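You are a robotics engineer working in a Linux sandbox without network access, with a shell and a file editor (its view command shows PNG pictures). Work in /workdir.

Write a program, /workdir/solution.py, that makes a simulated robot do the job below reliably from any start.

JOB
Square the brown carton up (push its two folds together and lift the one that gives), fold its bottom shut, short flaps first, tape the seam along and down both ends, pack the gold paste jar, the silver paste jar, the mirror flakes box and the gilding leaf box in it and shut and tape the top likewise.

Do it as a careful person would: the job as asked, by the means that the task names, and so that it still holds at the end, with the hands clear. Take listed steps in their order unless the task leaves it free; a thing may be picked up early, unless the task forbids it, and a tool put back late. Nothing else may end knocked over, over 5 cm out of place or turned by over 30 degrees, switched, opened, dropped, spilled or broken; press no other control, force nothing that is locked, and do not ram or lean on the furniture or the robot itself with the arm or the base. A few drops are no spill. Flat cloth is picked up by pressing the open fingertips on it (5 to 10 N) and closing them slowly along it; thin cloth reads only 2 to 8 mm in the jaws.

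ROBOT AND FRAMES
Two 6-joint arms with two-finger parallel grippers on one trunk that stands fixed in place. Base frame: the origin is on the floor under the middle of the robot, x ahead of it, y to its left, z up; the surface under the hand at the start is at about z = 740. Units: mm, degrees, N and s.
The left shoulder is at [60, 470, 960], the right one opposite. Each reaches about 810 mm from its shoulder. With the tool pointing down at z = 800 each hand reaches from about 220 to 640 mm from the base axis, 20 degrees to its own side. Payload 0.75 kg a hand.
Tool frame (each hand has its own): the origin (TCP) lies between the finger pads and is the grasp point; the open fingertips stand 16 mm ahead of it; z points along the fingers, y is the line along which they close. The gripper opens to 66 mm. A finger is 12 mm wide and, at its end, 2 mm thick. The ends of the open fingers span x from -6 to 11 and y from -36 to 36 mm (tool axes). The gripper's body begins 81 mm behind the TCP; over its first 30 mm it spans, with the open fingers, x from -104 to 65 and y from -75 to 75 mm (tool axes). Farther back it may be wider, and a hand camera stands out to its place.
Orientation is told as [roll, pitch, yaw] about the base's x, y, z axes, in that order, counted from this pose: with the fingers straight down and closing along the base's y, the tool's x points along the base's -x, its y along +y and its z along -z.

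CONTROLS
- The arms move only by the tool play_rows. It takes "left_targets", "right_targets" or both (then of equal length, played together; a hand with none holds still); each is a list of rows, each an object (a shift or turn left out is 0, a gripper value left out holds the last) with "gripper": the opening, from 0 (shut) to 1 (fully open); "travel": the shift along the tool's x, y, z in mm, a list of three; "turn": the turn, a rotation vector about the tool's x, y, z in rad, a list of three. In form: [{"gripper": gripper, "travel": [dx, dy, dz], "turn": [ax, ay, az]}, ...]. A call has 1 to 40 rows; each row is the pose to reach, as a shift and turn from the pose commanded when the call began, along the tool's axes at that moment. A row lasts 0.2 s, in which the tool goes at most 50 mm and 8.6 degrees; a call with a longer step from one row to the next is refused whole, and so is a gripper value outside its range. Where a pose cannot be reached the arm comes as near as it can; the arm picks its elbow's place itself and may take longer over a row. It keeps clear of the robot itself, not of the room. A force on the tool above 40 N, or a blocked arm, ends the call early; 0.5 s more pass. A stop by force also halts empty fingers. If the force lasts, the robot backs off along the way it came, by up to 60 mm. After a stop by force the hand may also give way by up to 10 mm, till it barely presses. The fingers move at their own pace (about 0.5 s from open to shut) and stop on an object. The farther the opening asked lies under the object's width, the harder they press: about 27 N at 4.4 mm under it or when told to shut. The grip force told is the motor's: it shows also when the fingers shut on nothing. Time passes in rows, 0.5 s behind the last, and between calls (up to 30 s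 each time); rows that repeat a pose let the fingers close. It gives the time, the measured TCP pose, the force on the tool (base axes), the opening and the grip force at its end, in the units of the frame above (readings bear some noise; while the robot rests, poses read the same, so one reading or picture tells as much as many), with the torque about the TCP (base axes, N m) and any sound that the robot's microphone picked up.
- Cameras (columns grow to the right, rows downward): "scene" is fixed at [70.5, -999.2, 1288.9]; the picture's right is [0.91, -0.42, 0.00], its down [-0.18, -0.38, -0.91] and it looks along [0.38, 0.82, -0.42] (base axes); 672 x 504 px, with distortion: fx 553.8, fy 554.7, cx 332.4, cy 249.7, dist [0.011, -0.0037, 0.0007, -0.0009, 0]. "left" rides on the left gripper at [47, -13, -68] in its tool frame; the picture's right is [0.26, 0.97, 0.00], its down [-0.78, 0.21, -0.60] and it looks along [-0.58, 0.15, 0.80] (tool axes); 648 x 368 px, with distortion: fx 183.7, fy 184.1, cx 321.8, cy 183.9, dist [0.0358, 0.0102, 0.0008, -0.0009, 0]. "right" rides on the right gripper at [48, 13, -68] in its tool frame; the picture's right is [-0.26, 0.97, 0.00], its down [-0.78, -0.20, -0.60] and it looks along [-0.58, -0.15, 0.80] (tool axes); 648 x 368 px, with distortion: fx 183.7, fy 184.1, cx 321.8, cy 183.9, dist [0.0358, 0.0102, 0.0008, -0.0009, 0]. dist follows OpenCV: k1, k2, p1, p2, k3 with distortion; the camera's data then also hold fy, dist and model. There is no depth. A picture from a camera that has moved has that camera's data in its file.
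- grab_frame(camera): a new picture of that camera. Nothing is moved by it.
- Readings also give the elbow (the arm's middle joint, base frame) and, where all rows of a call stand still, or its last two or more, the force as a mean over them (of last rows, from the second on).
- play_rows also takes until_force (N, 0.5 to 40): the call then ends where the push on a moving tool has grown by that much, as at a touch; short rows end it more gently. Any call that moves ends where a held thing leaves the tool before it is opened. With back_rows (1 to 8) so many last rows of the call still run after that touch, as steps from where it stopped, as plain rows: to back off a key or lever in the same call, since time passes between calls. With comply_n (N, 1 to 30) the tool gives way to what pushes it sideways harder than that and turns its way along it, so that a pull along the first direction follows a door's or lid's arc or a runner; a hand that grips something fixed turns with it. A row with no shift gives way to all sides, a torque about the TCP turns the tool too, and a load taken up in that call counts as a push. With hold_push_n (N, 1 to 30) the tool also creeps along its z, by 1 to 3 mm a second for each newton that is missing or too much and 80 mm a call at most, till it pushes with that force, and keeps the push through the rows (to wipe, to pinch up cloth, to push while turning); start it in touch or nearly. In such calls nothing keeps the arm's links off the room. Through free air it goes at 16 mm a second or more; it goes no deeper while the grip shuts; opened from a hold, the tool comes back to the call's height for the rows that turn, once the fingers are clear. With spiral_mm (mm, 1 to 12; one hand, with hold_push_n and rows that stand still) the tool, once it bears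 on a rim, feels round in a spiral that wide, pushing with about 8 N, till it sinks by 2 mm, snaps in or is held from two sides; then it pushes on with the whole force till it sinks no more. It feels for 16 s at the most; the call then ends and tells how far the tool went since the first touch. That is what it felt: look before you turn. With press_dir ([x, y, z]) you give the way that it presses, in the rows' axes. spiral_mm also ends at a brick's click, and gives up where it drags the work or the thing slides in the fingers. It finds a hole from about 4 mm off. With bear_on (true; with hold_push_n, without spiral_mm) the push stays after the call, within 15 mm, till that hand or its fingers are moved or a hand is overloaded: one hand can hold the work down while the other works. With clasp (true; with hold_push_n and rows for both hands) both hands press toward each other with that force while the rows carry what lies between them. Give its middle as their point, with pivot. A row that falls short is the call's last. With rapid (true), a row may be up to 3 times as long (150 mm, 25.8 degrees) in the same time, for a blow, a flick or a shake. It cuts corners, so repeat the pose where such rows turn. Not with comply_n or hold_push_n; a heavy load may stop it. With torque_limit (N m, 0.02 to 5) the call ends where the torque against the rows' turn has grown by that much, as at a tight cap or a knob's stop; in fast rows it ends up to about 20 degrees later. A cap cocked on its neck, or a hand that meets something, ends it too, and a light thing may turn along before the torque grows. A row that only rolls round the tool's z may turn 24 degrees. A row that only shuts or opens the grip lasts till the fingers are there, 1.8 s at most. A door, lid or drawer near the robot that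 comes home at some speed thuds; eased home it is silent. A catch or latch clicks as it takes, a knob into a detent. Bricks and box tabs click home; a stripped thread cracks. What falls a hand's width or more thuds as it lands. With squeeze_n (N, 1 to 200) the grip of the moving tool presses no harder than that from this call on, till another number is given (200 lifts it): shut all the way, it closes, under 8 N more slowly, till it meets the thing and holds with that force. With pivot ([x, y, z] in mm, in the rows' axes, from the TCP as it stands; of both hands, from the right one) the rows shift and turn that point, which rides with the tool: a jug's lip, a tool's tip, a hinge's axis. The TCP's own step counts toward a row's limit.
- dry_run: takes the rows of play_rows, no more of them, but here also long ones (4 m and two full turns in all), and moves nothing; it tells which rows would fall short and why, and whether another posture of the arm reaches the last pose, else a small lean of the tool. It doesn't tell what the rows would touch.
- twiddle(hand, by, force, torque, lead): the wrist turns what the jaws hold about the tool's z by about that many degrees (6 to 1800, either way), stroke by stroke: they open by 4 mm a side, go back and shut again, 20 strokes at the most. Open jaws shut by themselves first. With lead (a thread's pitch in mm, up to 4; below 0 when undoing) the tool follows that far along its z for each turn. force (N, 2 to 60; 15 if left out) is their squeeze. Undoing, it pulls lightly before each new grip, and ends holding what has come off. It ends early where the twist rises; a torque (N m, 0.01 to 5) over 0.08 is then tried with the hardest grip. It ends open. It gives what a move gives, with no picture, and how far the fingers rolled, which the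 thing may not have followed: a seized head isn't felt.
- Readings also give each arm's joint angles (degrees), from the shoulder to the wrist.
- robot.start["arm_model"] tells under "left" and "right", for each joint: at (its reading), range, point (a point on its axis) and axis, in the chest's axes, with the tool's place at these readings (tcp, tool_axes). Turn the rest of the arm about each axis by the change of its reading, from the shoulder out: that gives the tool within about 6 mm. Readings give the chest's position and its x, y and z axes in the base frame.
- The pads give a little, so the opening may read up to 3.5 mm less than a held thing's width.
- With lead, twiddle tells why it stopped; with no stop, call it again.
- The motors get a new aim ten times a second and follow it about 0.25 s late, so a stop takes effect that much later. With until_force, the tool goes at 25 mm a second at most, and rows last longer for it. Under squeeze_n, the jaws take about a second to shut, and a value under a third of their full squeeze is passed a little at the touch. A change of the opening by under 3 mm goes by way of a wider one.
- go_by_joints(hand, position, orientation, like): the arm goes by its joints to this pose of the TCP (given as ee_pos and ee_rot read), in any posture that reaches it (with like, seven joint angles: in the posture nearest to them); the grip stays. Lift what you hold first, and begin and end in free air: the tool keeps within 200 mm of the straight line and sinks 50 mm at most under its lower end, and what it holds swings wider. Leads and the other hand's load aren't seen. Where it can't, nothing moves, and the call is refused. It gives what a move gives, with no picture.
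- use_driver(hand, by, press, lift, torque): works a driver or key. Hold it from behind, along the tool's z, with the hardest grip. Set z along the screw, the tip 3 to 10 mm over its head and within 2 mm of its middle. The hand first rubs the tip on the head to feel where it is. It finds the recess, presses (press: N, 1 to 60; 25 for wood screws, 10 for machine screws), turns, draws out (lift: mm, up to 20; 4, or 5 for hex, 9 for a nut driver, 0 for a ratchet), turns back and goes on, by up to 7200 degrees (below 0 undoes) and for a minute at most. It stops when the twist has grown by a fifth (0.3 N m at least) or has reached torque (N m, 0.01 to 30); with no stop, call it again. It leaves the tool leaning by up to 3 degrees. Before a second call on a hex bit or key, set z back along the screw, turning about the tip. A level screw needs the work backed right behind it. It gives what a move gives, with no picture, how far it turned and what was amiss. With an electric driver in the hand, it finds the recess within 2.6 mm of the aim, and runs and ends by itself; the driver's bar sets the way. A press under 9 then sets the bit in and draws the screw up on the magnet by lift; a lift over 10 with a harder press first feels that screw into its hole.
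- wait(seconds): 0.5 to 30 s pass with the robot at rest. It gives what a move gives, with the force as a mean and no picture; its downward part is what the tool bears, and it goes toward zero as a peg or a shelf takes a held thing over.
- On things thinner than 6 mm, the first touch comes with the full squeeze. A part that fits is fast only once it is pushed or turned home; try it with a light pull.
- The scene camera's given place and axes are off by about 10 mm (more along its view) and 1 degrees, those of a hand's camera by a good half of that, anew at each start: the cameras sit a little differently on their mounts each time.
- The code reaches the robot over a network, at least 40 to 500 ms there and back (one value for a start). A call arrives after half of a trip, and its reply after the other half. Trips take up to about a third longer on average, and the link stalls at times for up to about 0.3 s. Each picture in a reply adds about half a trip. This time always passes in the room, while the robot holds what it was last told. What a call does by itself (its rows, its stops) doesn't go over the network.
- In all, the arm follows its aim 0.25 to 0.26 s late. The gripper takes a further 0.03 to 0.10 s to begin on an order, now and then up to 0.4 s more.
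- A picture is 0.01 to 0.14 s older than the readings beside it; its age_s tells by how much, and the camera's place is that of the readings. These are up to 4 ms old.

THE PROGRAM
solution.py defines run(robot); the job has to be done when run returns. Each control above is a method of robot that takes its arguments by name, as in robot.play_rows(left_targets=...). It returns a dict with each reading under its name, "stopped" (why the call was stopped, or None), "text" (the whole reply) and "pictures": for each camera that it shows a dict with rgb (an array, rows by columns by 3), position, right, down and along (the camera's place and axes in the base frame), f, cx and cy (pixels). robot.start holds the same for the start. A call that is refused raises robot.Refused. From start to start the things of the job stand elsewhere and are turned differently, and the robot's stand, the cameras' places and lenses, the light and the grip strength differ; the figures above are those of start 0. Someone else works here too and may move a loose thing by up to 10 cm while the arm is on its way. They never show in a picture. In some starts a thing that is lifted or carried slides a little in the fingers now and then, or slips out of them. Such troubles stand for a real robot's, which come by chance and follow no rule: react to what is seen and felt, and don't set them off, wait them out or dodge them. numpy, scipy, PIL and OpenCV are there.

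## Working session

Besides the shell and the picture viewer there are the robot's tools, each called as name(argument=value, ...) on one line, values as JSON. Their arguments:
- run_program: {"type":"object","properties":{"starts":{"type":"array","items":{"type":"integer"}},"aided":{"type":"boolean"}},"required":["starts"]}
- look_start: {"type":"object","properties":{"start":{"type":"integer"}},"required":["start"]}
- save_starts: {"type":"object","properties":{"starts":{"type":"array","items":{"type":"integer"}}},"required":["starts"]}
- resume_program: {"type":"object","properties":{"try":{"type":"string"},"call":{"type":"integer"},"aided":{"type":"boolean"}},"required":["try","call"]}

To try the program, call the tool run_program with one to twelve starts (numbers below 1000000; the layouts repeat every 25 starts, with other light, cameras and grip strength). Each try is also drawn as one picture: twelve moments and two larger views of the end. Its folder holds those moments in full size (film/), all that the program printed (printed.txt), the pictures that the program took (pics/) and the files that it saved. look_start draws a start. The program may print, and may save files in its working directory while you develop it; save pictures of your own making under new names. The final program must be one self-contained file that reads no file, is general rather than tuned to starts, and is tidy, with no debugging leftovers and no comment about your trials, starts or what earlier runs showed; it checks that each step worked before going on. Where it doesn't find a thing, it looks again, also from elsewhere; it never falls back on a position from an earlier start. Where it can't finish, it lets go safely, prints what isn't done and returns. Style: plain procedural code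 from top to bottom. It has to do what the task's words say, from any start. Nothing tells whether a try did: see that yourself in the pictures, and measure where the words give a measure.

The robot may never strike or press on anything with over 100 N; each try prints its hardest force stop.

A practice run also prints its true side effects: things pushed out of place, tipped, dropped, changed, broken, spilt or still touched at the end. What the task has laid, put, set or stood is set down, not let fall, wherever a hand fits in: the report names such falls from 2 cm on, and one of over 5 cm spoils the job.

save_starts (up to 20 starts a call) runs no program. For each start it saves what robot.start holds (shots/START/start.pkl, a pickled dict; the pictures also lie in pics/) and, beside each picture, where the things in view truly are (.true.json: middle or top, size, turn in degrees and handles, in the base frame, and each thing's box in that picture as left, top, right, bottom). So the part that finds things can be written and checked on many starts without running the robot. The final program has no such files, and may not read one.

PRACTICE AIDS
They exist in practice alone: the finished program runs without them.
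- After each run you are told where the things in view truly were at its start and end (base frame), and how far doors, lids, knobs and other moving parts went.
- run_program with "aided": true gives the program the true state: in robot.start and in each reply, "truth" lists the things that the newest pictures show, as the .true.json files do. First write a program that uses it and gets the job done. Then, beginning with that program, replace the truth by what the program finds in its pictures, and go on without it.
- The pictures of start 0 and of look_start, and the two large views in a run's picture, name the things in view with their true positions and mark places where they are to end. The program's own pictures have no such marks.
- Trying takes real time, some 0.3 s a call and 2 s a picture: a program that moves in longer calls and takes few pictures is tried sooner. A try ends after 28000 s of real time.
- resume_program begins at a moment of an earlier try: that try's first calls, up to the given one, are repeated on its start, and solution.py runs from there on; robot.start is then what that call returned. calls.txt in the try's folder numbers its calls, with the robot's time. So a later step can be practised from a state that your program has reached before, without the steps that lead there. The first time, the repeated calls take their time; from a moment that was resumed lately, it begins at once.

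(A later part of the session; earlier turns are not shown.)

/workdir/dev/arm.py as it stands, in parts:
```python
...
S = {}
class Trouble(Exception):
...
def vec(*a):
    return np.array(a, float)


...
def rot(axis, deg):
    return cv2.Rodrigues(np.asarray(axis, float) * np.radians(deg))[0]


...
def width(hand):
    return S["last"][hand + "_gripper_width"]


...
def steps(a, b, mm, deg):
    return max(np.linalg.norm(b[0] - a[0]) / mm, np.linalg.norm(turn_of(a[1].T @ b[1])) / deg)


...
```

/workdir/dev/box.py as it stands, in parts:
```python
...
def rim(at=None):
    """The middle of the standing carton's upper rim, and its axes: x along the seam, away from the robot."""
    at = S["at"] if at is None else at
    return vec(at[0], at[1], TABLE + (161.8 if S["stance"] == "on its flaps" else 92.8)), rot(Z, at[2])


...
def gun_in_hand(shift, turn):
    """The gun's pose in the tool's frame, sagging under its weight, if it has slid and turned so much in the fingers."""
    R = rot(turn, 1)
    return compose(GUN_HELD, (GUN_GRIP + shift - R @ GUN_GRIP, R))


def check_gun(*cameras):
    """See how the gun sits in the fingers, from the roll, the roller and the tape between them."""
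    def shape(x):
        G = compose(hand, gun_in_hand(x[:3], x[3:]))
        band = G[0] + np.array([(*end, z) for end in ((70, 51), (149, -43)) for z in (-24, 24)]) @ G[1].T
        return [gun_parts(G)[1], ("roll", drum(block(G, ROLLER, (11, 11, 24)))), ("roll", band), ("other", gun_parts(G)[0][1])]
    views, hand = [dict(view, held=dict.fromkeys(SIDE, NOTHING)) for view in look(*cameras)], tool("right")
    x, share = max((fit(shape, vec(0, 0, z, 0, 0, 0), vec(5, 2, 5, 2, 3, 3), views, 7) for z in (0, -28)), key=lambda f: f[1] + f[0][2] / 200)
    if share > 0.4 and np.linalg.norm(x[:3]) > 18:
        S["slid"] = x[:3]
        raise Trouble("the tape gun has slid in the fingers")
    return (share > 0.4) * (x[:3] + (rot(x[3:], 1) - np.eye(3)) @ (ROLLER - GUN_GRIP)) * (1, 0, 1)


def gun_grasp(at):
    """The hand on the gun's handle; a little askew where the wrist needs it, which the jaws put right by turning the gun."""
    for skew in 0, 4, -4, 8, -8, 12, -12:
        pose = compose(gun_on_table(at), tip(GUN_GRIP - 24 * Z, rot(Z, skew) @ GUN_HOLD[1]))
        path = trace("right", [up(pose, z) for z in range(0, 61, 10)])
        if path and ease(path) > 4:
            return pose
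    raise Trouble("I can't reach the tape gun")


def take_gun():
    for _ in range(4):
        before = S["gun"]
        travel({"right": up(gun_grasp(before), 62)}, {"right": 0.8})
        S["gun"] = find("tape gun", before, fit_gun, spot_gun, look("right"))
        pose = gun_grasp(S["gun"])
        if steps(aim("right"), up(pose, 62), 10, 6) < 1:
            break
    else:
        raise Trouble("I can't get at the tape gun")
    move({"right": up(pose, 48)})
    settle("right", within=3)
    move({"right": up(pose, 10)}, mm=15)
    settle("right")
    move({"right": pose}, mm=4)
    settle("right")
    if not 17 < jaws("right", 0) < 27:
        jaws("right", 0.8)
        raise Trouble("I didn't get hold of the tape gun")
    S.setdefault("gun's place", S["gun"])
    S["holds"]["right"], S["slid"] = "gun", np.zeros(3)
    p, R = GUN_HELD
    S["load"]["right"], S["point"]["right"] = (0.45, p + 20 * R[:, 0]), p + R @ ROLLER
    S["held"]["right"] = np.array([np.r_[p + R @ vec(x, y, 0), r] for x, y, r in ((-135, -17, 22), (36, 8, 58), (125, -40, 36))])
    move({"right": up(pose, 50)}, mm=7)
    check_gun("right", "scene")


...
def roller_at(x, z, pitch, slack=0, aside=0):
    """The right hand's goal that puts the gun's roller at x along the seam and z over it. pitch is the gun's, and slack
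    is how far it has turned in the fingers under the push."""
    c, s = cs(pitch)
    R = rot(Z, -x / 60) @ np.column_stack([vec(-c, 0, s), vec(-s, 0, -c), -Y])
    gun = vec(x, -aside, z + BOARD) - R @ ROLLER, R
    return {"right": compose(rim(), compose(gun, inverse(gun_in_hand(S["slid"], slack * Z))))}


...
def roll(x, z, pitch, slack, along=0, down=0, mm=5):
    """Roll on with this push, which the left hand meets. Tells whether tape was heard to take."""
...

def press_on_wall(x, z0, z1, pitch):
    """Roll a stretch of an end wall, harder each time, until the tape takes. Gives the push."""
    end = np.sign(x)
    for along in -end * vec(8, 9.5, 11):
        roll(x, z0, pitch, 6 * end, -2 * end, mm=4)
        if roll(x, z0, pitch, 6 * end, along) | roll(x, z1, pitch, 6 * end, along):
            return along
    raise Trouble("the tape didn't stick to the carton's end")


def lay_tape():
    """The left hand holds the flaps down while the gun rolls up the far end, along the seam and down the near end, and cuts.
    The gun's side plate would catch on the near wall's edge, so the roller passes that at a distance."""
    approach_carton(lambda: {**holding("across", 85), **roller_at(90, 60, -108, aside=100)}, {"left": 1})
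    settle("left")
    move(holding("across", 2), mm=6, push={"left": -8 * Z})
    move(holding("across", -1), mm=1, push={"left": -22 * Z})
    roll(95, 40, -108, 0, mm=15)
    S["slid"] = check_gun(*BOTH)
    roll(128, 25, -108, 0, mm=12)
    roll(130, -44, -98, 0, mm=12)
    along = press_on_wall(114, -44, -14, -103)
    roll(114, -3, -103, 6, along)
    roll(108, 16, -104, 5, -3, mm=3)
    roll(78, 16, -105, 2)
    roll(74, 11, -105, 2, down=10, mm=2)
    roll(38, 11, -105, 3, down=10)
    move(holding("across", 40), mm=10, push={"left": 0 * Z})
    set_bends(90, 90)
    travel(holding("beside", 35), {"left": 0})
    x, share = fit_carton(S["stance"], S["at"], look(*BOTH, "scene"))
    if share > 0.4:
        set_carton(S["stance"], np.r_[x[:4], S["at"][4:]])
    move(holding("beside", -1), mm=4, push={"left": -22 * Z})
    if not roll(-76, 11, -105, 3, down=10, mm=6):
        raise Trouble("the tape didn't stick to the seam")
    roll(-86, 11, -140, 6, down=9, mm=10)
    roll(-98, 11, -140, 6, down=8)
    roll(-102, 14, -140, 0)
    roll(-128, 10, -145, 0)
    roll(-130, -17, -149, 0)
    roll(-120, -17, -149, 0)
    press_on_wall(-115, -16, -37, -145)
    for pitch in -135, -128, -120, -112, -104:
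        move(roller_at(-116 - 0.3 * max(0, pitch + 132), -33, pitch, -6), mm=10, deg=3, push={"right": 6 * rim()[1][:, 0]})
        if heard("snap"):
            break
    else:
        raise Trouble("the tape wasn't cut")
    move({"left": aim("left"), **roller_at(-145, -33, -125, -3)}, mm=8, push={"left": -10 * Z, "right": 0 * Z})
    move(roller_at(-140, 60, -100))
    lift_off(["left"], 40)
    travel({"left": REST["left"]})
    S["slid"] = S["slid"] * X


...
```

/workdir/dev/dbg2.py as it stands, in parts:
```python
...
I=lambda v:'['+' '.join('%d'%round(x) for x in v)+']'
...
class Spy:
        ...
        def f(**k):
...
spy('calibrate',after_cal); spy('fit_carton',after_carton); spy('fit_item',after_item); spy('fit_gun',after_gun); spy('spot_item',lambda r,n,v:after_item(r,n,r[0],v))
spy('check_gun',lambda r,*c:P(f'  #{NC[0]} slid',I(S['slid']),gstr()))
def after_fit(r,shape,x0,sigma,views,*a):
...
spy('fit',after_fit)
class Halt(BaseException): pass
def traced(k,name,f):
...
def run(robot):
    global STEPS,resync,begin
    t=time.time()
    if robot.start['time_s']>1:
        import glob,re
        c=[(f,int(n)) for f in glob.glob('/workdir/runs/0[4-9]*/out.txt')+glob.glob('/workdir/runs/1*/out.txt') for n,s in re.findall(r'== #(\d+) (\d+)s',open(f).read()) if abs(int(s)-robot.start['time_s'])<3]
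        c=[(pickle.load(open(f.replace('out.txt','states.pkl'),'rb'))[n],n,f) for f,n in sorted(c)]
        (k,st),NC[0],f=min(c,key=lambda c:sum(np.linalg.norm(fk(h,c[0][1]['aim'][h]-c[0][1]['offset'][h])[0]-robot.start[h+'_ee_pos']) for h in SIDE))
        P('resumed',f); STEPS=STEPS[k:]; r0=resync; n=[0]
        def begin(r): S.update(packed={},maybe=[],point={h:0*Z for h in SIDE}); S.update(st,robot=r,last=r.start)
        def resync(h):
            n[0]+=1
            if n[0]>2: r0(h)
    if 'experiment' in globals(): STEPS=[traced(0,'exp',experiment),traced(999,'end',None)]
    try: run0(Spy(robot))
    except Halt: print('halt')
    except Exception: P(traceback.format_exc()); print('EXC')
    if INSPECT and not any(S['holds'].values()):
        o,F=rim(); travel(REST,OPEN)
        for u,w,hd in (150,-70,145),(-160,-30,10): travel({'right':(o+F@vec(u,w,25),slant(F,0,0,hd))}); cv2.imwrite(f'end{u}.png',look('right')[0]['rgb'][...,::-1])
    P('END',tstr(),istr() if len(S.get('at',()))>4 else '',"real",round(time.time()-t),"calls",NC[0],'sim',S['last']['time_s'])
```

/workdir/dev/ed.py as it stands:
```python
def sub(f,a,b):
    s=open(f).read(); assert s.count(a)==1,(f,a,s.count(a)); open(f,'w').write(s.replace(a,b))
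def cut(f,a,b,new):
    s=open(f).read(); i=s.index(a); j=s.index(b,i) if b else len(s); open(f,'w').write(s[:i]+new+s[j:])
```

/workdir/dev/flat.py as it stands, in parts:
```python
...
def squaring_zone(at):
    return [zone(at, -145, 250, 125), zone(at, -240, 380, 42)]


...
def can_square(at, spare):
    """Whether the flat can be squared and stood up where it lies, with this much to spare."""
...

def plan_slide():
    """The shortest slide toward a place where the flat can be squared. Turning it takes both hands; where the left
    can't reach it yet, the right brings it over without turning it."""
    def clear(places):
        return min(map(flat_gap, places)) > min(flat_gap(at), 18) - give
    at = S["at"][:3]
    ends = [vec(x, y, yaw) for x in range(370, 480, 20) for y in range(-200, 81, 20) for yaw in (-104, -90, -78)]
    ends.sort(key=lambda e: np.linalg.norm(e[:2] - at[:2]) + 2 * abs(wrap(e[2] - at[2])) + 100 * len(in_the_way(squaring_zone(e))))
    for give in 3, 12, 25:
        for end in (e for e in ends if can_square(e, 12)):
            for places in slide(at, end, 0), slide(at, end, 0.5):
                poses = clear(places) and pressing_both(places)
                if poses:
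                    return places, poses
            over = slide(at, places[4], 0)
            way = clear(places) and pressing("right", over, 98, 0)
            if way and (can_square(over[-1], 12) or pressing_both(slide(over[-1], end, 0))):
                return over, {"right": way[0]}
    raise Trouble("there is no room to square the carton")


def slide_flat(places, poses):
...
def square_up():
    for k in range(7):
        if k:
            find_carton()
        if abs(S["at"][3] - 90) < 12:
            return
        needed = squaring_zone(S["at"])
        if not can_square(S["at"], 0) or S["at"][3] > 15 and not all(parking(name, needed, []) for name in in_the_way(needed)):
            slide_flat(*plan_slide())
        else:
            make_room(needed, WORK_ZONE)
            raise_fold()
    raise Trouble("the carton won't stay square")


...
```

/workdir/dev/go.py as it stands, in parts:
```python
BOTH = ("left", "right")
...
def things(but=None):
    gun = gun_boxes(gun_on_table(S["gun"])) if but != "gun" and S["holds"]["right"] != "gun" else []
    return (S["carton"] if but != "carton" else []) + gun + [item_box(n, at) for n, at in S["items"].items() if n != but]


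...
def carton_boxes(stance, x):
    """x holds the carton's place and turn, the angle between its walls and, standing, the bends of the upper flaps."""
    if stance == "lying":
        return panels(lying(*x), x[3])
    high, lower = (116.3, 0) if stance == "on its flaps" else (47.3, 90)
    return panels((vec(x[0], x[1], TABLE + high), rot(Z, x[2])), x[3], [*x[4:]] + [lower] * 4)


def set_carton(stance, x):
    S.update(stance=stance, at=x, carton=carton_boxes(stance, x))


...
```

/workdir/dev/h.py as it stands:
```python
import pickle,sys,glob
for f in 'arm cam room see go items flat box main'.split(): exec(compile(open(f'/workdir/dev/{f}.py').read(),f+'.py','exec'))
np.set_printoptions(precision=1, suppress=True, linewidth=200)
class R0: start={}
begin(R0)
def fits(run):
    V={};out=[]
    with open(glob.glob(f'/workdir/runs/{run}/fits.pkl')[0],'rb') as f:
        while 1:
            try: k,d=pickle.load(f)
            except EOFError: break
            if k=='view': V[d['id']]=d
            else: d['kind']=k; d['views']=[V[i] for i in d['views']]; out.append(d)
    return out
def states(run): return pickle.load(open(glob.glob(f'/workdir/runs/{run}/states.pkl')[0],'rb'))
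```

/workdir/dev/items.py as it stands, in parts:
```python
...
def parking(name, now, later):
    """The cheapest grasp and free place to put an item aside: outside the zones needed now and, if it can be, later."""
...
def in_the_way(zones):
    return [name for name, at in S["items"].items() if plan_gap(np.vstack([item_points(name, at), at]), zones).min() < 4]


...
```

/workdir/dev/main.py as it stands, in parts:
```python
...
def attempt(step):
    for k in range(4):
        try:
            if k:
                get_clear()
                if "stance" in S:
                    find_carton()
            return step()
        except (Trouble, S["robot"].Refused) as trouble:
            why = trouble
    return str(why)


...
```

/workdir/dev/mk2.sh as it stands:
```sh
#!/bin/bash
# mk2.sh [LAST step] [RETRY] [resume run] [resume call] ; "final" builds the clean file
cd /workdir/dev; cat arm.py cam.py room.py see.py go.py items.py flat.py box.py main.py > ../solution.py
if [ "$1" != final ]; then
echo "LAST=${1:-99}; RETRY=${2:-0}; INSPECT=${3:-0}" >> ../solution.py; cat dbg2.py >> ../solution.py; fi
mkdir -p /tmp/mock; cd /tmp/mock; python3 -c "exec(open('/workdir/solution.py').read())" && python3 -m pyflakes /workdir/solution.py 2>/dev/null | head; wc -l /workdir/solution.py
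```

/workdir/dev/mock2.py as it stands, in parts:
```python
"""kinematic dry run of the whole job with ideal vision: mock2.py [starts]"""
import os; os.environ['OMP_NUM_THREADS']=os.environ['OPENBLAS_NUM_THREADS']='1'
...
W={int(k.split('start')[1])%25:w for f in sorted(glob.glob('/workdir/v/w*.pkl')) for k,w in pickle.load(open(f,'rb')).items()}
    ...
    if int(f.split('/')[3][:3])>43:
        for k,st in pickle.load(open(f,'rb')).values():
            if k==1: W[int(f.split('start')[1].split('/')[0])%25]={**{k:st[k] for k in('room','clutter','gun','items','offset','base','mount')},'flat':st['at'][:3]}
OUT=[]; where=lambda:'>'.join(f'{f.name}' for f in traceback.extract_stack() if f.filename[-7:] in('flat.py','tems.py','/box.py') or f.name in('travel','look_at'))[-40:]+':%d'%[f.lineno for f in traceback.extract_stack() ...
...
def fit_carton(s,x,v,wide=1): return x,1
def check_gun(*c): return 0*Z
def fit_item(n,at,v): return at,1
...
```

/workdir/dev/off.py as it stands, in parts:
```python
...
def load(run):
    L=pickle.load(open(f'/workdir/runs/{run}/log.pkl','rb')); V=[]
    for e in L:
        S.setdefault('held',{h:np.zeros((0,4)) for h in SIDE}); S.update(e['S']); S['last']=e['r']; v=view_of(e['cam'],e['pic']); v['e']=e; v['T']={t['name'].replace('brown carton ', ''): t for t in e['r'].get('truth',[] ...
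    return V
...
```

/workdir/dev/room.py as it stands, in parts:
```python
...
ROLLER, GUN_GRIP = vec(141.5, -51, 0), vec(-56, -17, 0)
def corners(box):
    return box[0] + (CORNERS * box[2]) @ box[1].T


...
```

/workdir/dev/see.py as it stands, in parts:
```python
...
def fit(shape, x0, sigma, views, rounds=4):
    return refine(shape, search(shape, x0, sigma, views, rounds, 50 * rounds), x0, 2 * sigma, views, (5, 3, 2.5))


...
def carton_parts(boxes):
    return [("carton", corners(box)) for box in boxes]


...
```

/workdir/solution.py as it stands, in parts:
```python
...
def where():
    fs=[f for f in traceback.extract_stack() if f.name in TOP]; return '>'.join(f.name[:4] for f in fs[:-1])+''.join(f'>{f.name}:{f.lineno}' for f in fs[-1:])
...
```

```bash
cd /workdir/dev && cat > t11.py <<'E'
exec(open('h.py').read())
import collections
E=collections.defaultdict(list); ims=[]
for run in sorted(glob.glob('/workdir/runs/055*')):
  for d in fits(run.split('/')[-1]):
    if d['kind']!='carton' or 'lay_tape' not in d['where']: continue
    S.update(d['S']); stance,x,wide=d['args']; t=d['true'][:4]; k=d['where'][-4:]
    E[k,'prior'].append(x[:4]-t); E[k,'as run'].append(d['r'][0][:4]-t)
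    if k=='1706':
        near=[("other", corners(box)) for box in things("carton")]
        r,sh=fit(lambda v: carton_parts(carton_boxes(stance,np.r_[v,x[3:]]))+near,x[:3],vec(7,7,2.5),d['views'],5); E[k,'fixed'].append(np.r_[r,x[3]]-t)
        if len(ims)<1 and stance=='upright': ims.append(np.hstack([v['rgb'][...,::-1] for v in d['views'][:2]]))
for k,a in E.items(): print(k,len(a),np.mean(a,0),np.std(a,0),np.abs(a).max(0))
cv2.imwrite('../v/a.png',ims[0])
E
python3 t11.py
```

```text
('1689', 'prior') 17 [-0.6  0.6 -0.   0. ] [0.7 1.  0.4 0.4] [2.  2.7 1.  0.6]
('1689', 'as run') 17 [-0.7  2.4 -0.   0.2] [2.2 2.8 1.5 1.5] [4.2 8.4 3.4 4.9]
('1706', 'prior') 17 [-0.5  1.  -0.   0. ] [0.7 1.2 0.5 0.3] [2.  3.3 1.1 0.6]
('1706', 'as run') 17 [-0.3  0.4  1.6  2.4] [1.8 1.9 1.1 1.8] [4.4 4.5 3.5 6.6]
('1706', 'fixed') 17 [-2.5  2.3  1.8  0. ] [2.5 2.9 2.2 0.3] [8.2 7.6 7.1 0.6]
```

View /workdir/v/a.png

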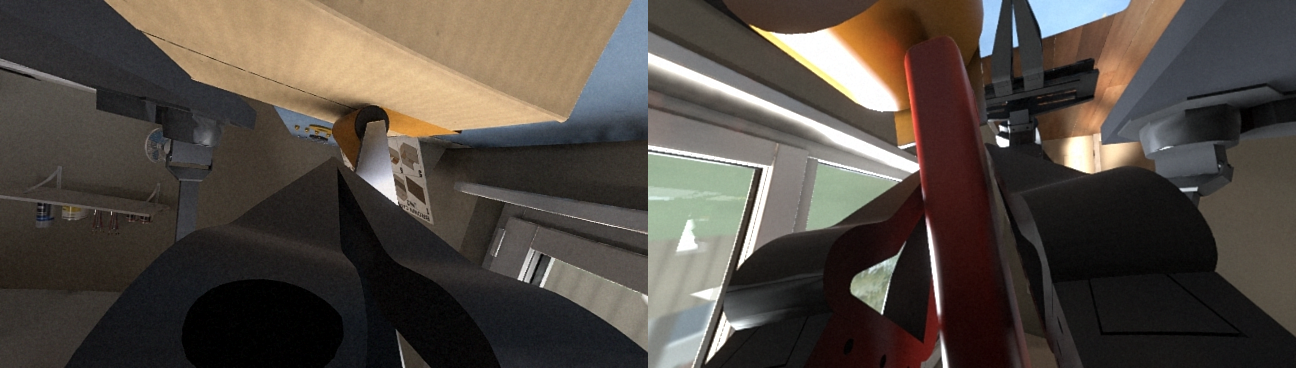

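```bash
cd /workdir/dev && python3 - <<'E'
exec(open('ed.py').read())
cut('box.py','    if share > 0.4 and np.linalg.norm(x[:3]) > 18:','\n\ndef gun_grasp','''    if share > 0.4:
        S["slid"], S["roller"] = x[:3] * X, (x[:3] + (rot(x[3:], 1) - np.eye(3)) @ (ROLLER - GUN_GRIP)) * (1, 0, 1)
    if width("right") < 17 or share > 0.4 and np.linalg.norm(x[:3]) > 18:
        S["slid"] = x[:3]
        raise Trouble("the tape gun has slid in the fingers")
''')
sub('box.py','S["holds"]["right"], S["slid"] = "gun", np.zeros(3)','S["holds"]["right"], S["slid"], S["roller"] = "gun", np.zeros(3), np.zeros(3)')
sub('box.py','gun_in_hand(S["slid"], slack * Z)','gun_in_hand(S["roller"], slack * Z)')
cut('box.py','def press_on_wall','def lay_tape','''def press_on_wall(x, heights, pitch):
    """Roll along an end wall. Unless tape is heard to run on the last stretch, try again to either side, then harder."""
    end, rips = np.sign(x), []
    for aside, force in (0, 8), (11, 8.5), (-22, 8.5), (11, 10.5):
        S["roller"] = S["roller"] + aside * Z
        roll(x + 15 * end, heights[0], pitch + 5 * end, 0, mm=9)
        roll(x + 6 * end, heights[0], pitch + 5 * end, 0)
        rips.append(roll(x, heights[0], pitch, 6 * end, -2 * end, mm=4))
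        rips += [roll(x, z, pitch, 6 * end, -force * end) for z in heights]
        if rips[-1]:
            break
    if not any(rips):
        raise Trouble("the tape didn't stick to the carton's end")


''')
sub('box.py','    S["slid"] = check_gun(*BOTH)\n','    check_gun(*BOTH)\n')
cut('box.py','    roll(130, -44','    roll(108, 16','''    press_on_wall(114, (-41, -25), -103)
    roll(114, -3, -103, 6, -8)
''')
sub('box.py','''    if share > 0.4:
        set_carton(S["stance"], np.r_[x[:4], S["at"][4:]])
''','''    if share > 0.4 and steps(rim(x), rim(), 9, 5) > 1:
        set_carton(S["stance"], np.r_[x[:3], S["at"][3:]])
''')
sub('box.py','''    if not roll(-76, 11''','''    S["roller"] = S["roller"] + 6 * Z
    if not roll(-76, 11''')
cut('box.py','    roll(-130, -17','    for pitch in -135','''    probe_gun()
    press_on_wall(-115, (-13, -24, -34), -144)
''')
sub('box.py','pitch + 132), -33, pitch','pitch + 132), -31, pitch')
sub('box.py','''    S["slid"] = S["slid"] * X
''','')
sub('main.py','for k in range(4):','for k in range(6):')
sub('dbg2.py',"I(S['slid'])","I(S['roller'])")
sub('dbg2.py',"    if INSPECT and not any","    if INSPECT and S['stance']!='lying' and not any")
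sub('dbg2.py','class Halt','''def probe_gun():
    keep=S['slid'],S['roller']
    with suppress(Trouble): check_gun('left','right','scene')
    S['slid'],S['roller']=keep
class Halt''')
sub('mock2.py','def check_gun(*c): return 0*Z','def check_gun(*c): pass\ndef probe_gun(): pass')
E
sed -n '/^def lay_tape/,/^def tape_seam/p' box.py | head -50 | tail -32; timeout 500 python3 mock2.py 0 6 12 16 20 24 13 | cut -c1-420
```

```text
    roll(78, 16, -105, 2)
    roll(74, 11, -105, 2, down=10, mm=2)
    roll(38, 11, -105, 3, down=10)
    move(holding("across", 40), mm=10, push={"left": 0 * Z})
    set_bends(90, 90)
    travel(holding("beside", 35), {"left": 0})
    x, share = fit_carton(S["stance"], S["at"], look(*BOTH, "scene"))
    if share > 0.4 and steps(rim(x), rim(), 9, 5) > 1:
        set_carton(S["stance"], np.r_[x[:3], S["at"][3:]])
    move(holding("beside", -1), mm=4, push={"left": -22 * Z})
    S["roller"] = S["roller"] + 6 * Z
    if not roll(-76, 11, -105, 3, down=10, mm=6):
        raise Trouble("the tape didn't stick to the seam")
    roll(-86, 11, -140, 6, down=9, mm=10)
    roll(-98, 11, -140, 6, down=8)
    roll(-102, 14, -140, 0)
    roll(-128, 10, -145, 0)
    probe_gun()
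    press_on_wall(-115, (-13, -24, -34), -144)
    for pitch in -135, -128, -120, -112, -104:
        move(roller_at(-116 - 0.3 * max(0, pitch + 132), -31, pitch, -6), mm=10, deg=3, push={"right": 6 * rim()[1][:, 0]})
        if heard("snap"):
            break
    else:
        raise Trouble("the tape wasn't cut")
    move({"left": aim("left"), **roller_at(-145, -33, -125, -3)}, mm=8, push={"left": -10 * Z, "right": 0 * Z})
    move(roller_at(-140, 60, -100))
    lift_off(["left"], 40)
    travel({"left": REST["left"]})


def tape_seam():
L0 cpu7 sim737 calls341 pics114 [gil l [403 119]>[490 220]]; [slide [430   0 -78]]; [raise [432 -10 -78]]; arms4 tape_seam>lay_tape>travel:318; arms2 shut_flaps>hold_short_and_fold_long:139; arms4 shut_flaps>hold_short_and_fold_long>fold:37
L6 cpu10 sim779 calls355 pics114 [gil r [523  -8]>[ 580 -160]]; [mir l [299  59]>[300 150]]; stand7 left square_up>make_room>put_aside>take_item:57; stand7 left square_up>make_room>put_aside>take_item:58; stand-0 left square_up>make_room>put_aside>take_item:67; [gol l [205 -30]>[400 150]]; [raise [ 389 -191  -67]]
L12 cpu1 sim0 calls0 pics0 TROUBLE square the carton up: there is no room to put the silver paste jar aside [('square_up', 172), ('make_room', 179), ('g', 58), ('put_aside', 151)]
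L16 cpu7 sim800 calls354 pics117 [gil l [455  68]>[450 190]]; [mir l [337  96]>[510 250]]; [slide [ 410 -100 -104]]; [raise [ 408 -110 -104]]
L20 cpu8 sim801 calls363 pics120 [gil l [566  62]>[560 190]]; [mir l [437   2]>[350 160]]; [gol l [297 -28]>[420 210]]; [slide [ 410 -120 -104]]; near4 left square_up>raise_fold:137; near4 left square_up>raise_fold:140; [raise [ 408 -130 -104]]
L24 cpu0 sim0 calls0 pics0 TROUBLE square the carton up: there is no room to put the mirror flakes box aside [('square_up', 172), ('make_room', 179), ('g', 58), ('put_aside', 151)]
L13 cpu6 sim783 calls345 pics114 [mir l [472  42]>[550 230]]
```

```bash
cd /workdir/dev && python3 - <<'E'
exec(open('ed.py').read())
sub('flat.py','def plan_slide():','def plan_slide(stuck):')
sub('flat.py',''' + 100 * len(in_the_way(squaring_zone(e))))''','''
              + sum(1000 if name in stuck else 100 for name in in_the_way(squaring_zone(e))))''')
sub('flat.py','''        if not can_square(S["at"], 0) or S["at"][3] > 15 and not all(parking(name, needed, []) for name in in_the_way(needed)):
            slide_flat(*plan_slide())''','''        stuck = [name for name in in_the_way(needed) if not parking(name, needed, [])]
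        if stuck or not can_square(S["at"], 0):
            slide_flat(*plan_slide(stuck))''')
sub('mock2.py','''        for k,st in pickle.load(open(f,'rb')).values():
            if k==1: W[int(f.split('start')[1].split('/')[0])%25]=''','''        for i,(k,st) in enumerate([s for s in pickle.load(open(f,'rb')).values() if s[0]==1]):
            if k==1: W[int(f.split('start')[1].split('/')[0])%25+100*(i>0)]=''')
E
timeout 570 python3 mock2.py  | sed -E 's/\[(gil|mir|sil|gol) ([lr]) [^;]*;/\1\2/g; s/stand[0-9-]+ [^;]*;?//g; s/ cpu[0-9]+ sim[0-9]+ calls[0-9]+ pics[0-9]+//; s/  +/ /g' | cut -c1-220
```

```text
L0 gill [slide [430 0 -78]]; [raise [432 -10 -78]]; arms4 tape_seam>lay_tape>travel:318; arms2 shut_flaps>hold_short_and_fold_long:139; arms4 shut_flaps>hold_short_and_fold_long>fold:37
L1 gill mirl [slide [ 339 -124 -39]]; sill [slide [ 410 -100 -104]]; [raise [ 408 -110 -104]]
L2 mirl goll [raise [ 358 -138 -100]]
L3 gill silr mirl goll [slide [ 362 -136 -28]]; mirl silr [slide [ 410 -100 -78]]; [raise [ 412 -110 -78]]
L4 sill mirl gilr [slide [410 -80 -90]]; [raise [410 -90 -90]]
L5 sill gilr [raise [ 349 -132 -85]]
L6 gilr mirl goll [raise [ 389 -191 -67]]
L7 goll [raise [355 -38 -97]]
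L8 mirl gilr golr silr [slide [ 411 -160 -91]]; [raise [ 411 -170 -91]]
L9 gill mirl sill [slide [ 430 -100 -104]]; [raise [ 428 -110 -104]]
L10 goll gill sill near3 left pack>travel:421
L11 goll [slide [ 410 -20 -104]]; [raise [ 408 -30 -104]]
L12 mirl [slide [ 386 -144 -70]]; [slide [ 410 -140 -90]]; [raise [ 410 -150 -90]]; elbow23 left ake_item>plan>bring_in_reach>drag>travel:93; [gil DRAG [613 36]>[557 79]]
L13 [mir l [472 42]>[550 230]]
L14 silr gill goll mirr [slide [ 404 -140 -85]]; [raise [ 405 -150 -85]]
L15 sill goll limit1 left pack>take_item>plan>bring_in_reach>drag:96; limit2 left pack>take_item>plan>bring_in_reach>drag:97; [gil DRAG [602 -21]>[593 48]]
L16 gill [mir l [337 96]>[510 250]]
L17 goll sill mirl gilr [slide [ 410 -180 -90]]; [raise [ 410 -190 -90]]
L18 gill silr golr [slide [ 412 -166 -62]]; [raise [ 417 -175 -62]]; [mir DRAG [ 624 -163]>[ 563 -196]]
L19 goll [slide [ 410 -40 -104]]; [raise [ 408 -50 -104]]
L20 gill mirl goll [slide [ 410 -120 -104]]; near4 left square_up>raise_fold:138; near4 left square_up>raise_fold:141; [raise [ 408 -130 -104]]
L21 gill mirl [slide [ 410 0 -104]]; [raise [ 408 -10 -104]]
L22 gill mirl sill [slide [ 450 -120 -90]]; [raise [ 450 -130 -90]]
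L23 sill mirr goll [slide [ 451 -123 -75]]; [raise [ 454 -132 -75]]; [gil DRAG [ 655 -147]>[ 593 -180]]
L24 [gil l [638 86]>[600 210]]multiprocessing.pool.RemoteTraceback: 
"""
Traceback (most recent call last):
  File "/workdir/dev/mock2.py", line 62, in job
    OUT.clear(); t=time.time(); m=M(n); begin(m); S.update(copy.deepcopy(W[n])); set_carton('lying',np.r_[W[n]['flat'],2.2])
                                  ~^^^
  File "/workdir/dev/mock2.py", line 14, in __init__
    def __init__(s,n): s.start=pickle.load(open(f'/workdir/shots/{n}/start.pkl','rb')); s.r=dict(s.start,stopped=None,heard='rip snap'); s.n=0; s.pics=0
                                           ~~~~^^^^^^^^^^^^^^^^^^^^^^^^^^^^^^^^^^^^^^
FileNotFoundError: [Errno 2] No such file or directory: '/workdir/shots/100/start.pkl'
"""

The above exception was the direct cause of the following exception:

Traceback (most recent call last):
  File "/workdir/dev/mock2.py", line 72, in <module>
    for h,o in Pool(2).imap(job,[int(a) for a in sys.argv[1:]] or sorted(W)):
               ~~~~~~~~~~~~^^^^^^^^^^^^^^^^^^^^^^^^^^^^^^^^^^^^^^^^^^^^^^^^^
FileNotFoundError: [Errno 2] No such file or directory: '/workdir/shots/100/start.pkl'
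```

```bash
cd /workdir/dev && python3 - <<'E'
exec(open('ed.py').read())
sub('flat.py','''        needed = squaring_zone(S["at"])
        stuck = [name for name in in_the_way(needed) if not parking(name, needed, [])]
        if stuck or not can_square(S["at"], 0):''','''        needed, handy = squaring_zone(S["at"]), can_square(S["at"], 0)
        stuck = [name for name in in_the_way(needed) if handy and not parking(name, needed, [])]
        if stuck or not handy:''')
sub('mock2.py','shots/{n}/','shots/{n%100}/')
E
timeout 570 python3 mock2.py 1 112 124 | sed -E 's/\[(gil|mir|sil|gol) ([lr]) [^;]*;/\1\2/g; s/stand[0-9-]+ [^;]*;?//g; s/ cpu[0-9]+ sim[0-9]+ calls[0-9]+ pics[0-9]+//; s/  +/ /g' | cut -c1-260; ./mk2.sh 99 1 1
```

```text
L1 gill mirl [slide [ 339 -124 -39]]; sill [slide [ 410 -100 -104]]; [raise [ 408 -110 -104]]; arms4 tape_seam>lay_tape>travel:318; arms2 shut_flaps>hold_short_and_fold_long:139; arms4 shut_flaps>hold_short_and_fold_long>fold:37; arms2 tape_seam>lay_tape>trave
L112 [slide [410 -60 -90]]; [raise [410 -70 -90]]; elbow23 left ake_item>plan>bring_in_reach>drag>travel:93; [gil DRAG [613 36]>[557 79]]
L124 
2025 /workdir/solution.py
```

```bash
cd /workdir/dev && cat >> ../solution.py <<'E'
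play1=play; ONCE=[1]
def play(paths,*a,**k):
    if ONCE and 'raise_fold' in where() and len(paths.get('left',()))==8 and len(paths['right'])==10 and int(S['robot'].start['left_ee_pos'][0])%3==0:
        ONCE.pop(); raise Trouble('forced')
    play1(paths,*a,**k)
E
sed -i "s/len(paths\['right'\])==10/len(paths.get('right',()))==10/" ../solution.py
```

```text
(no output)
```

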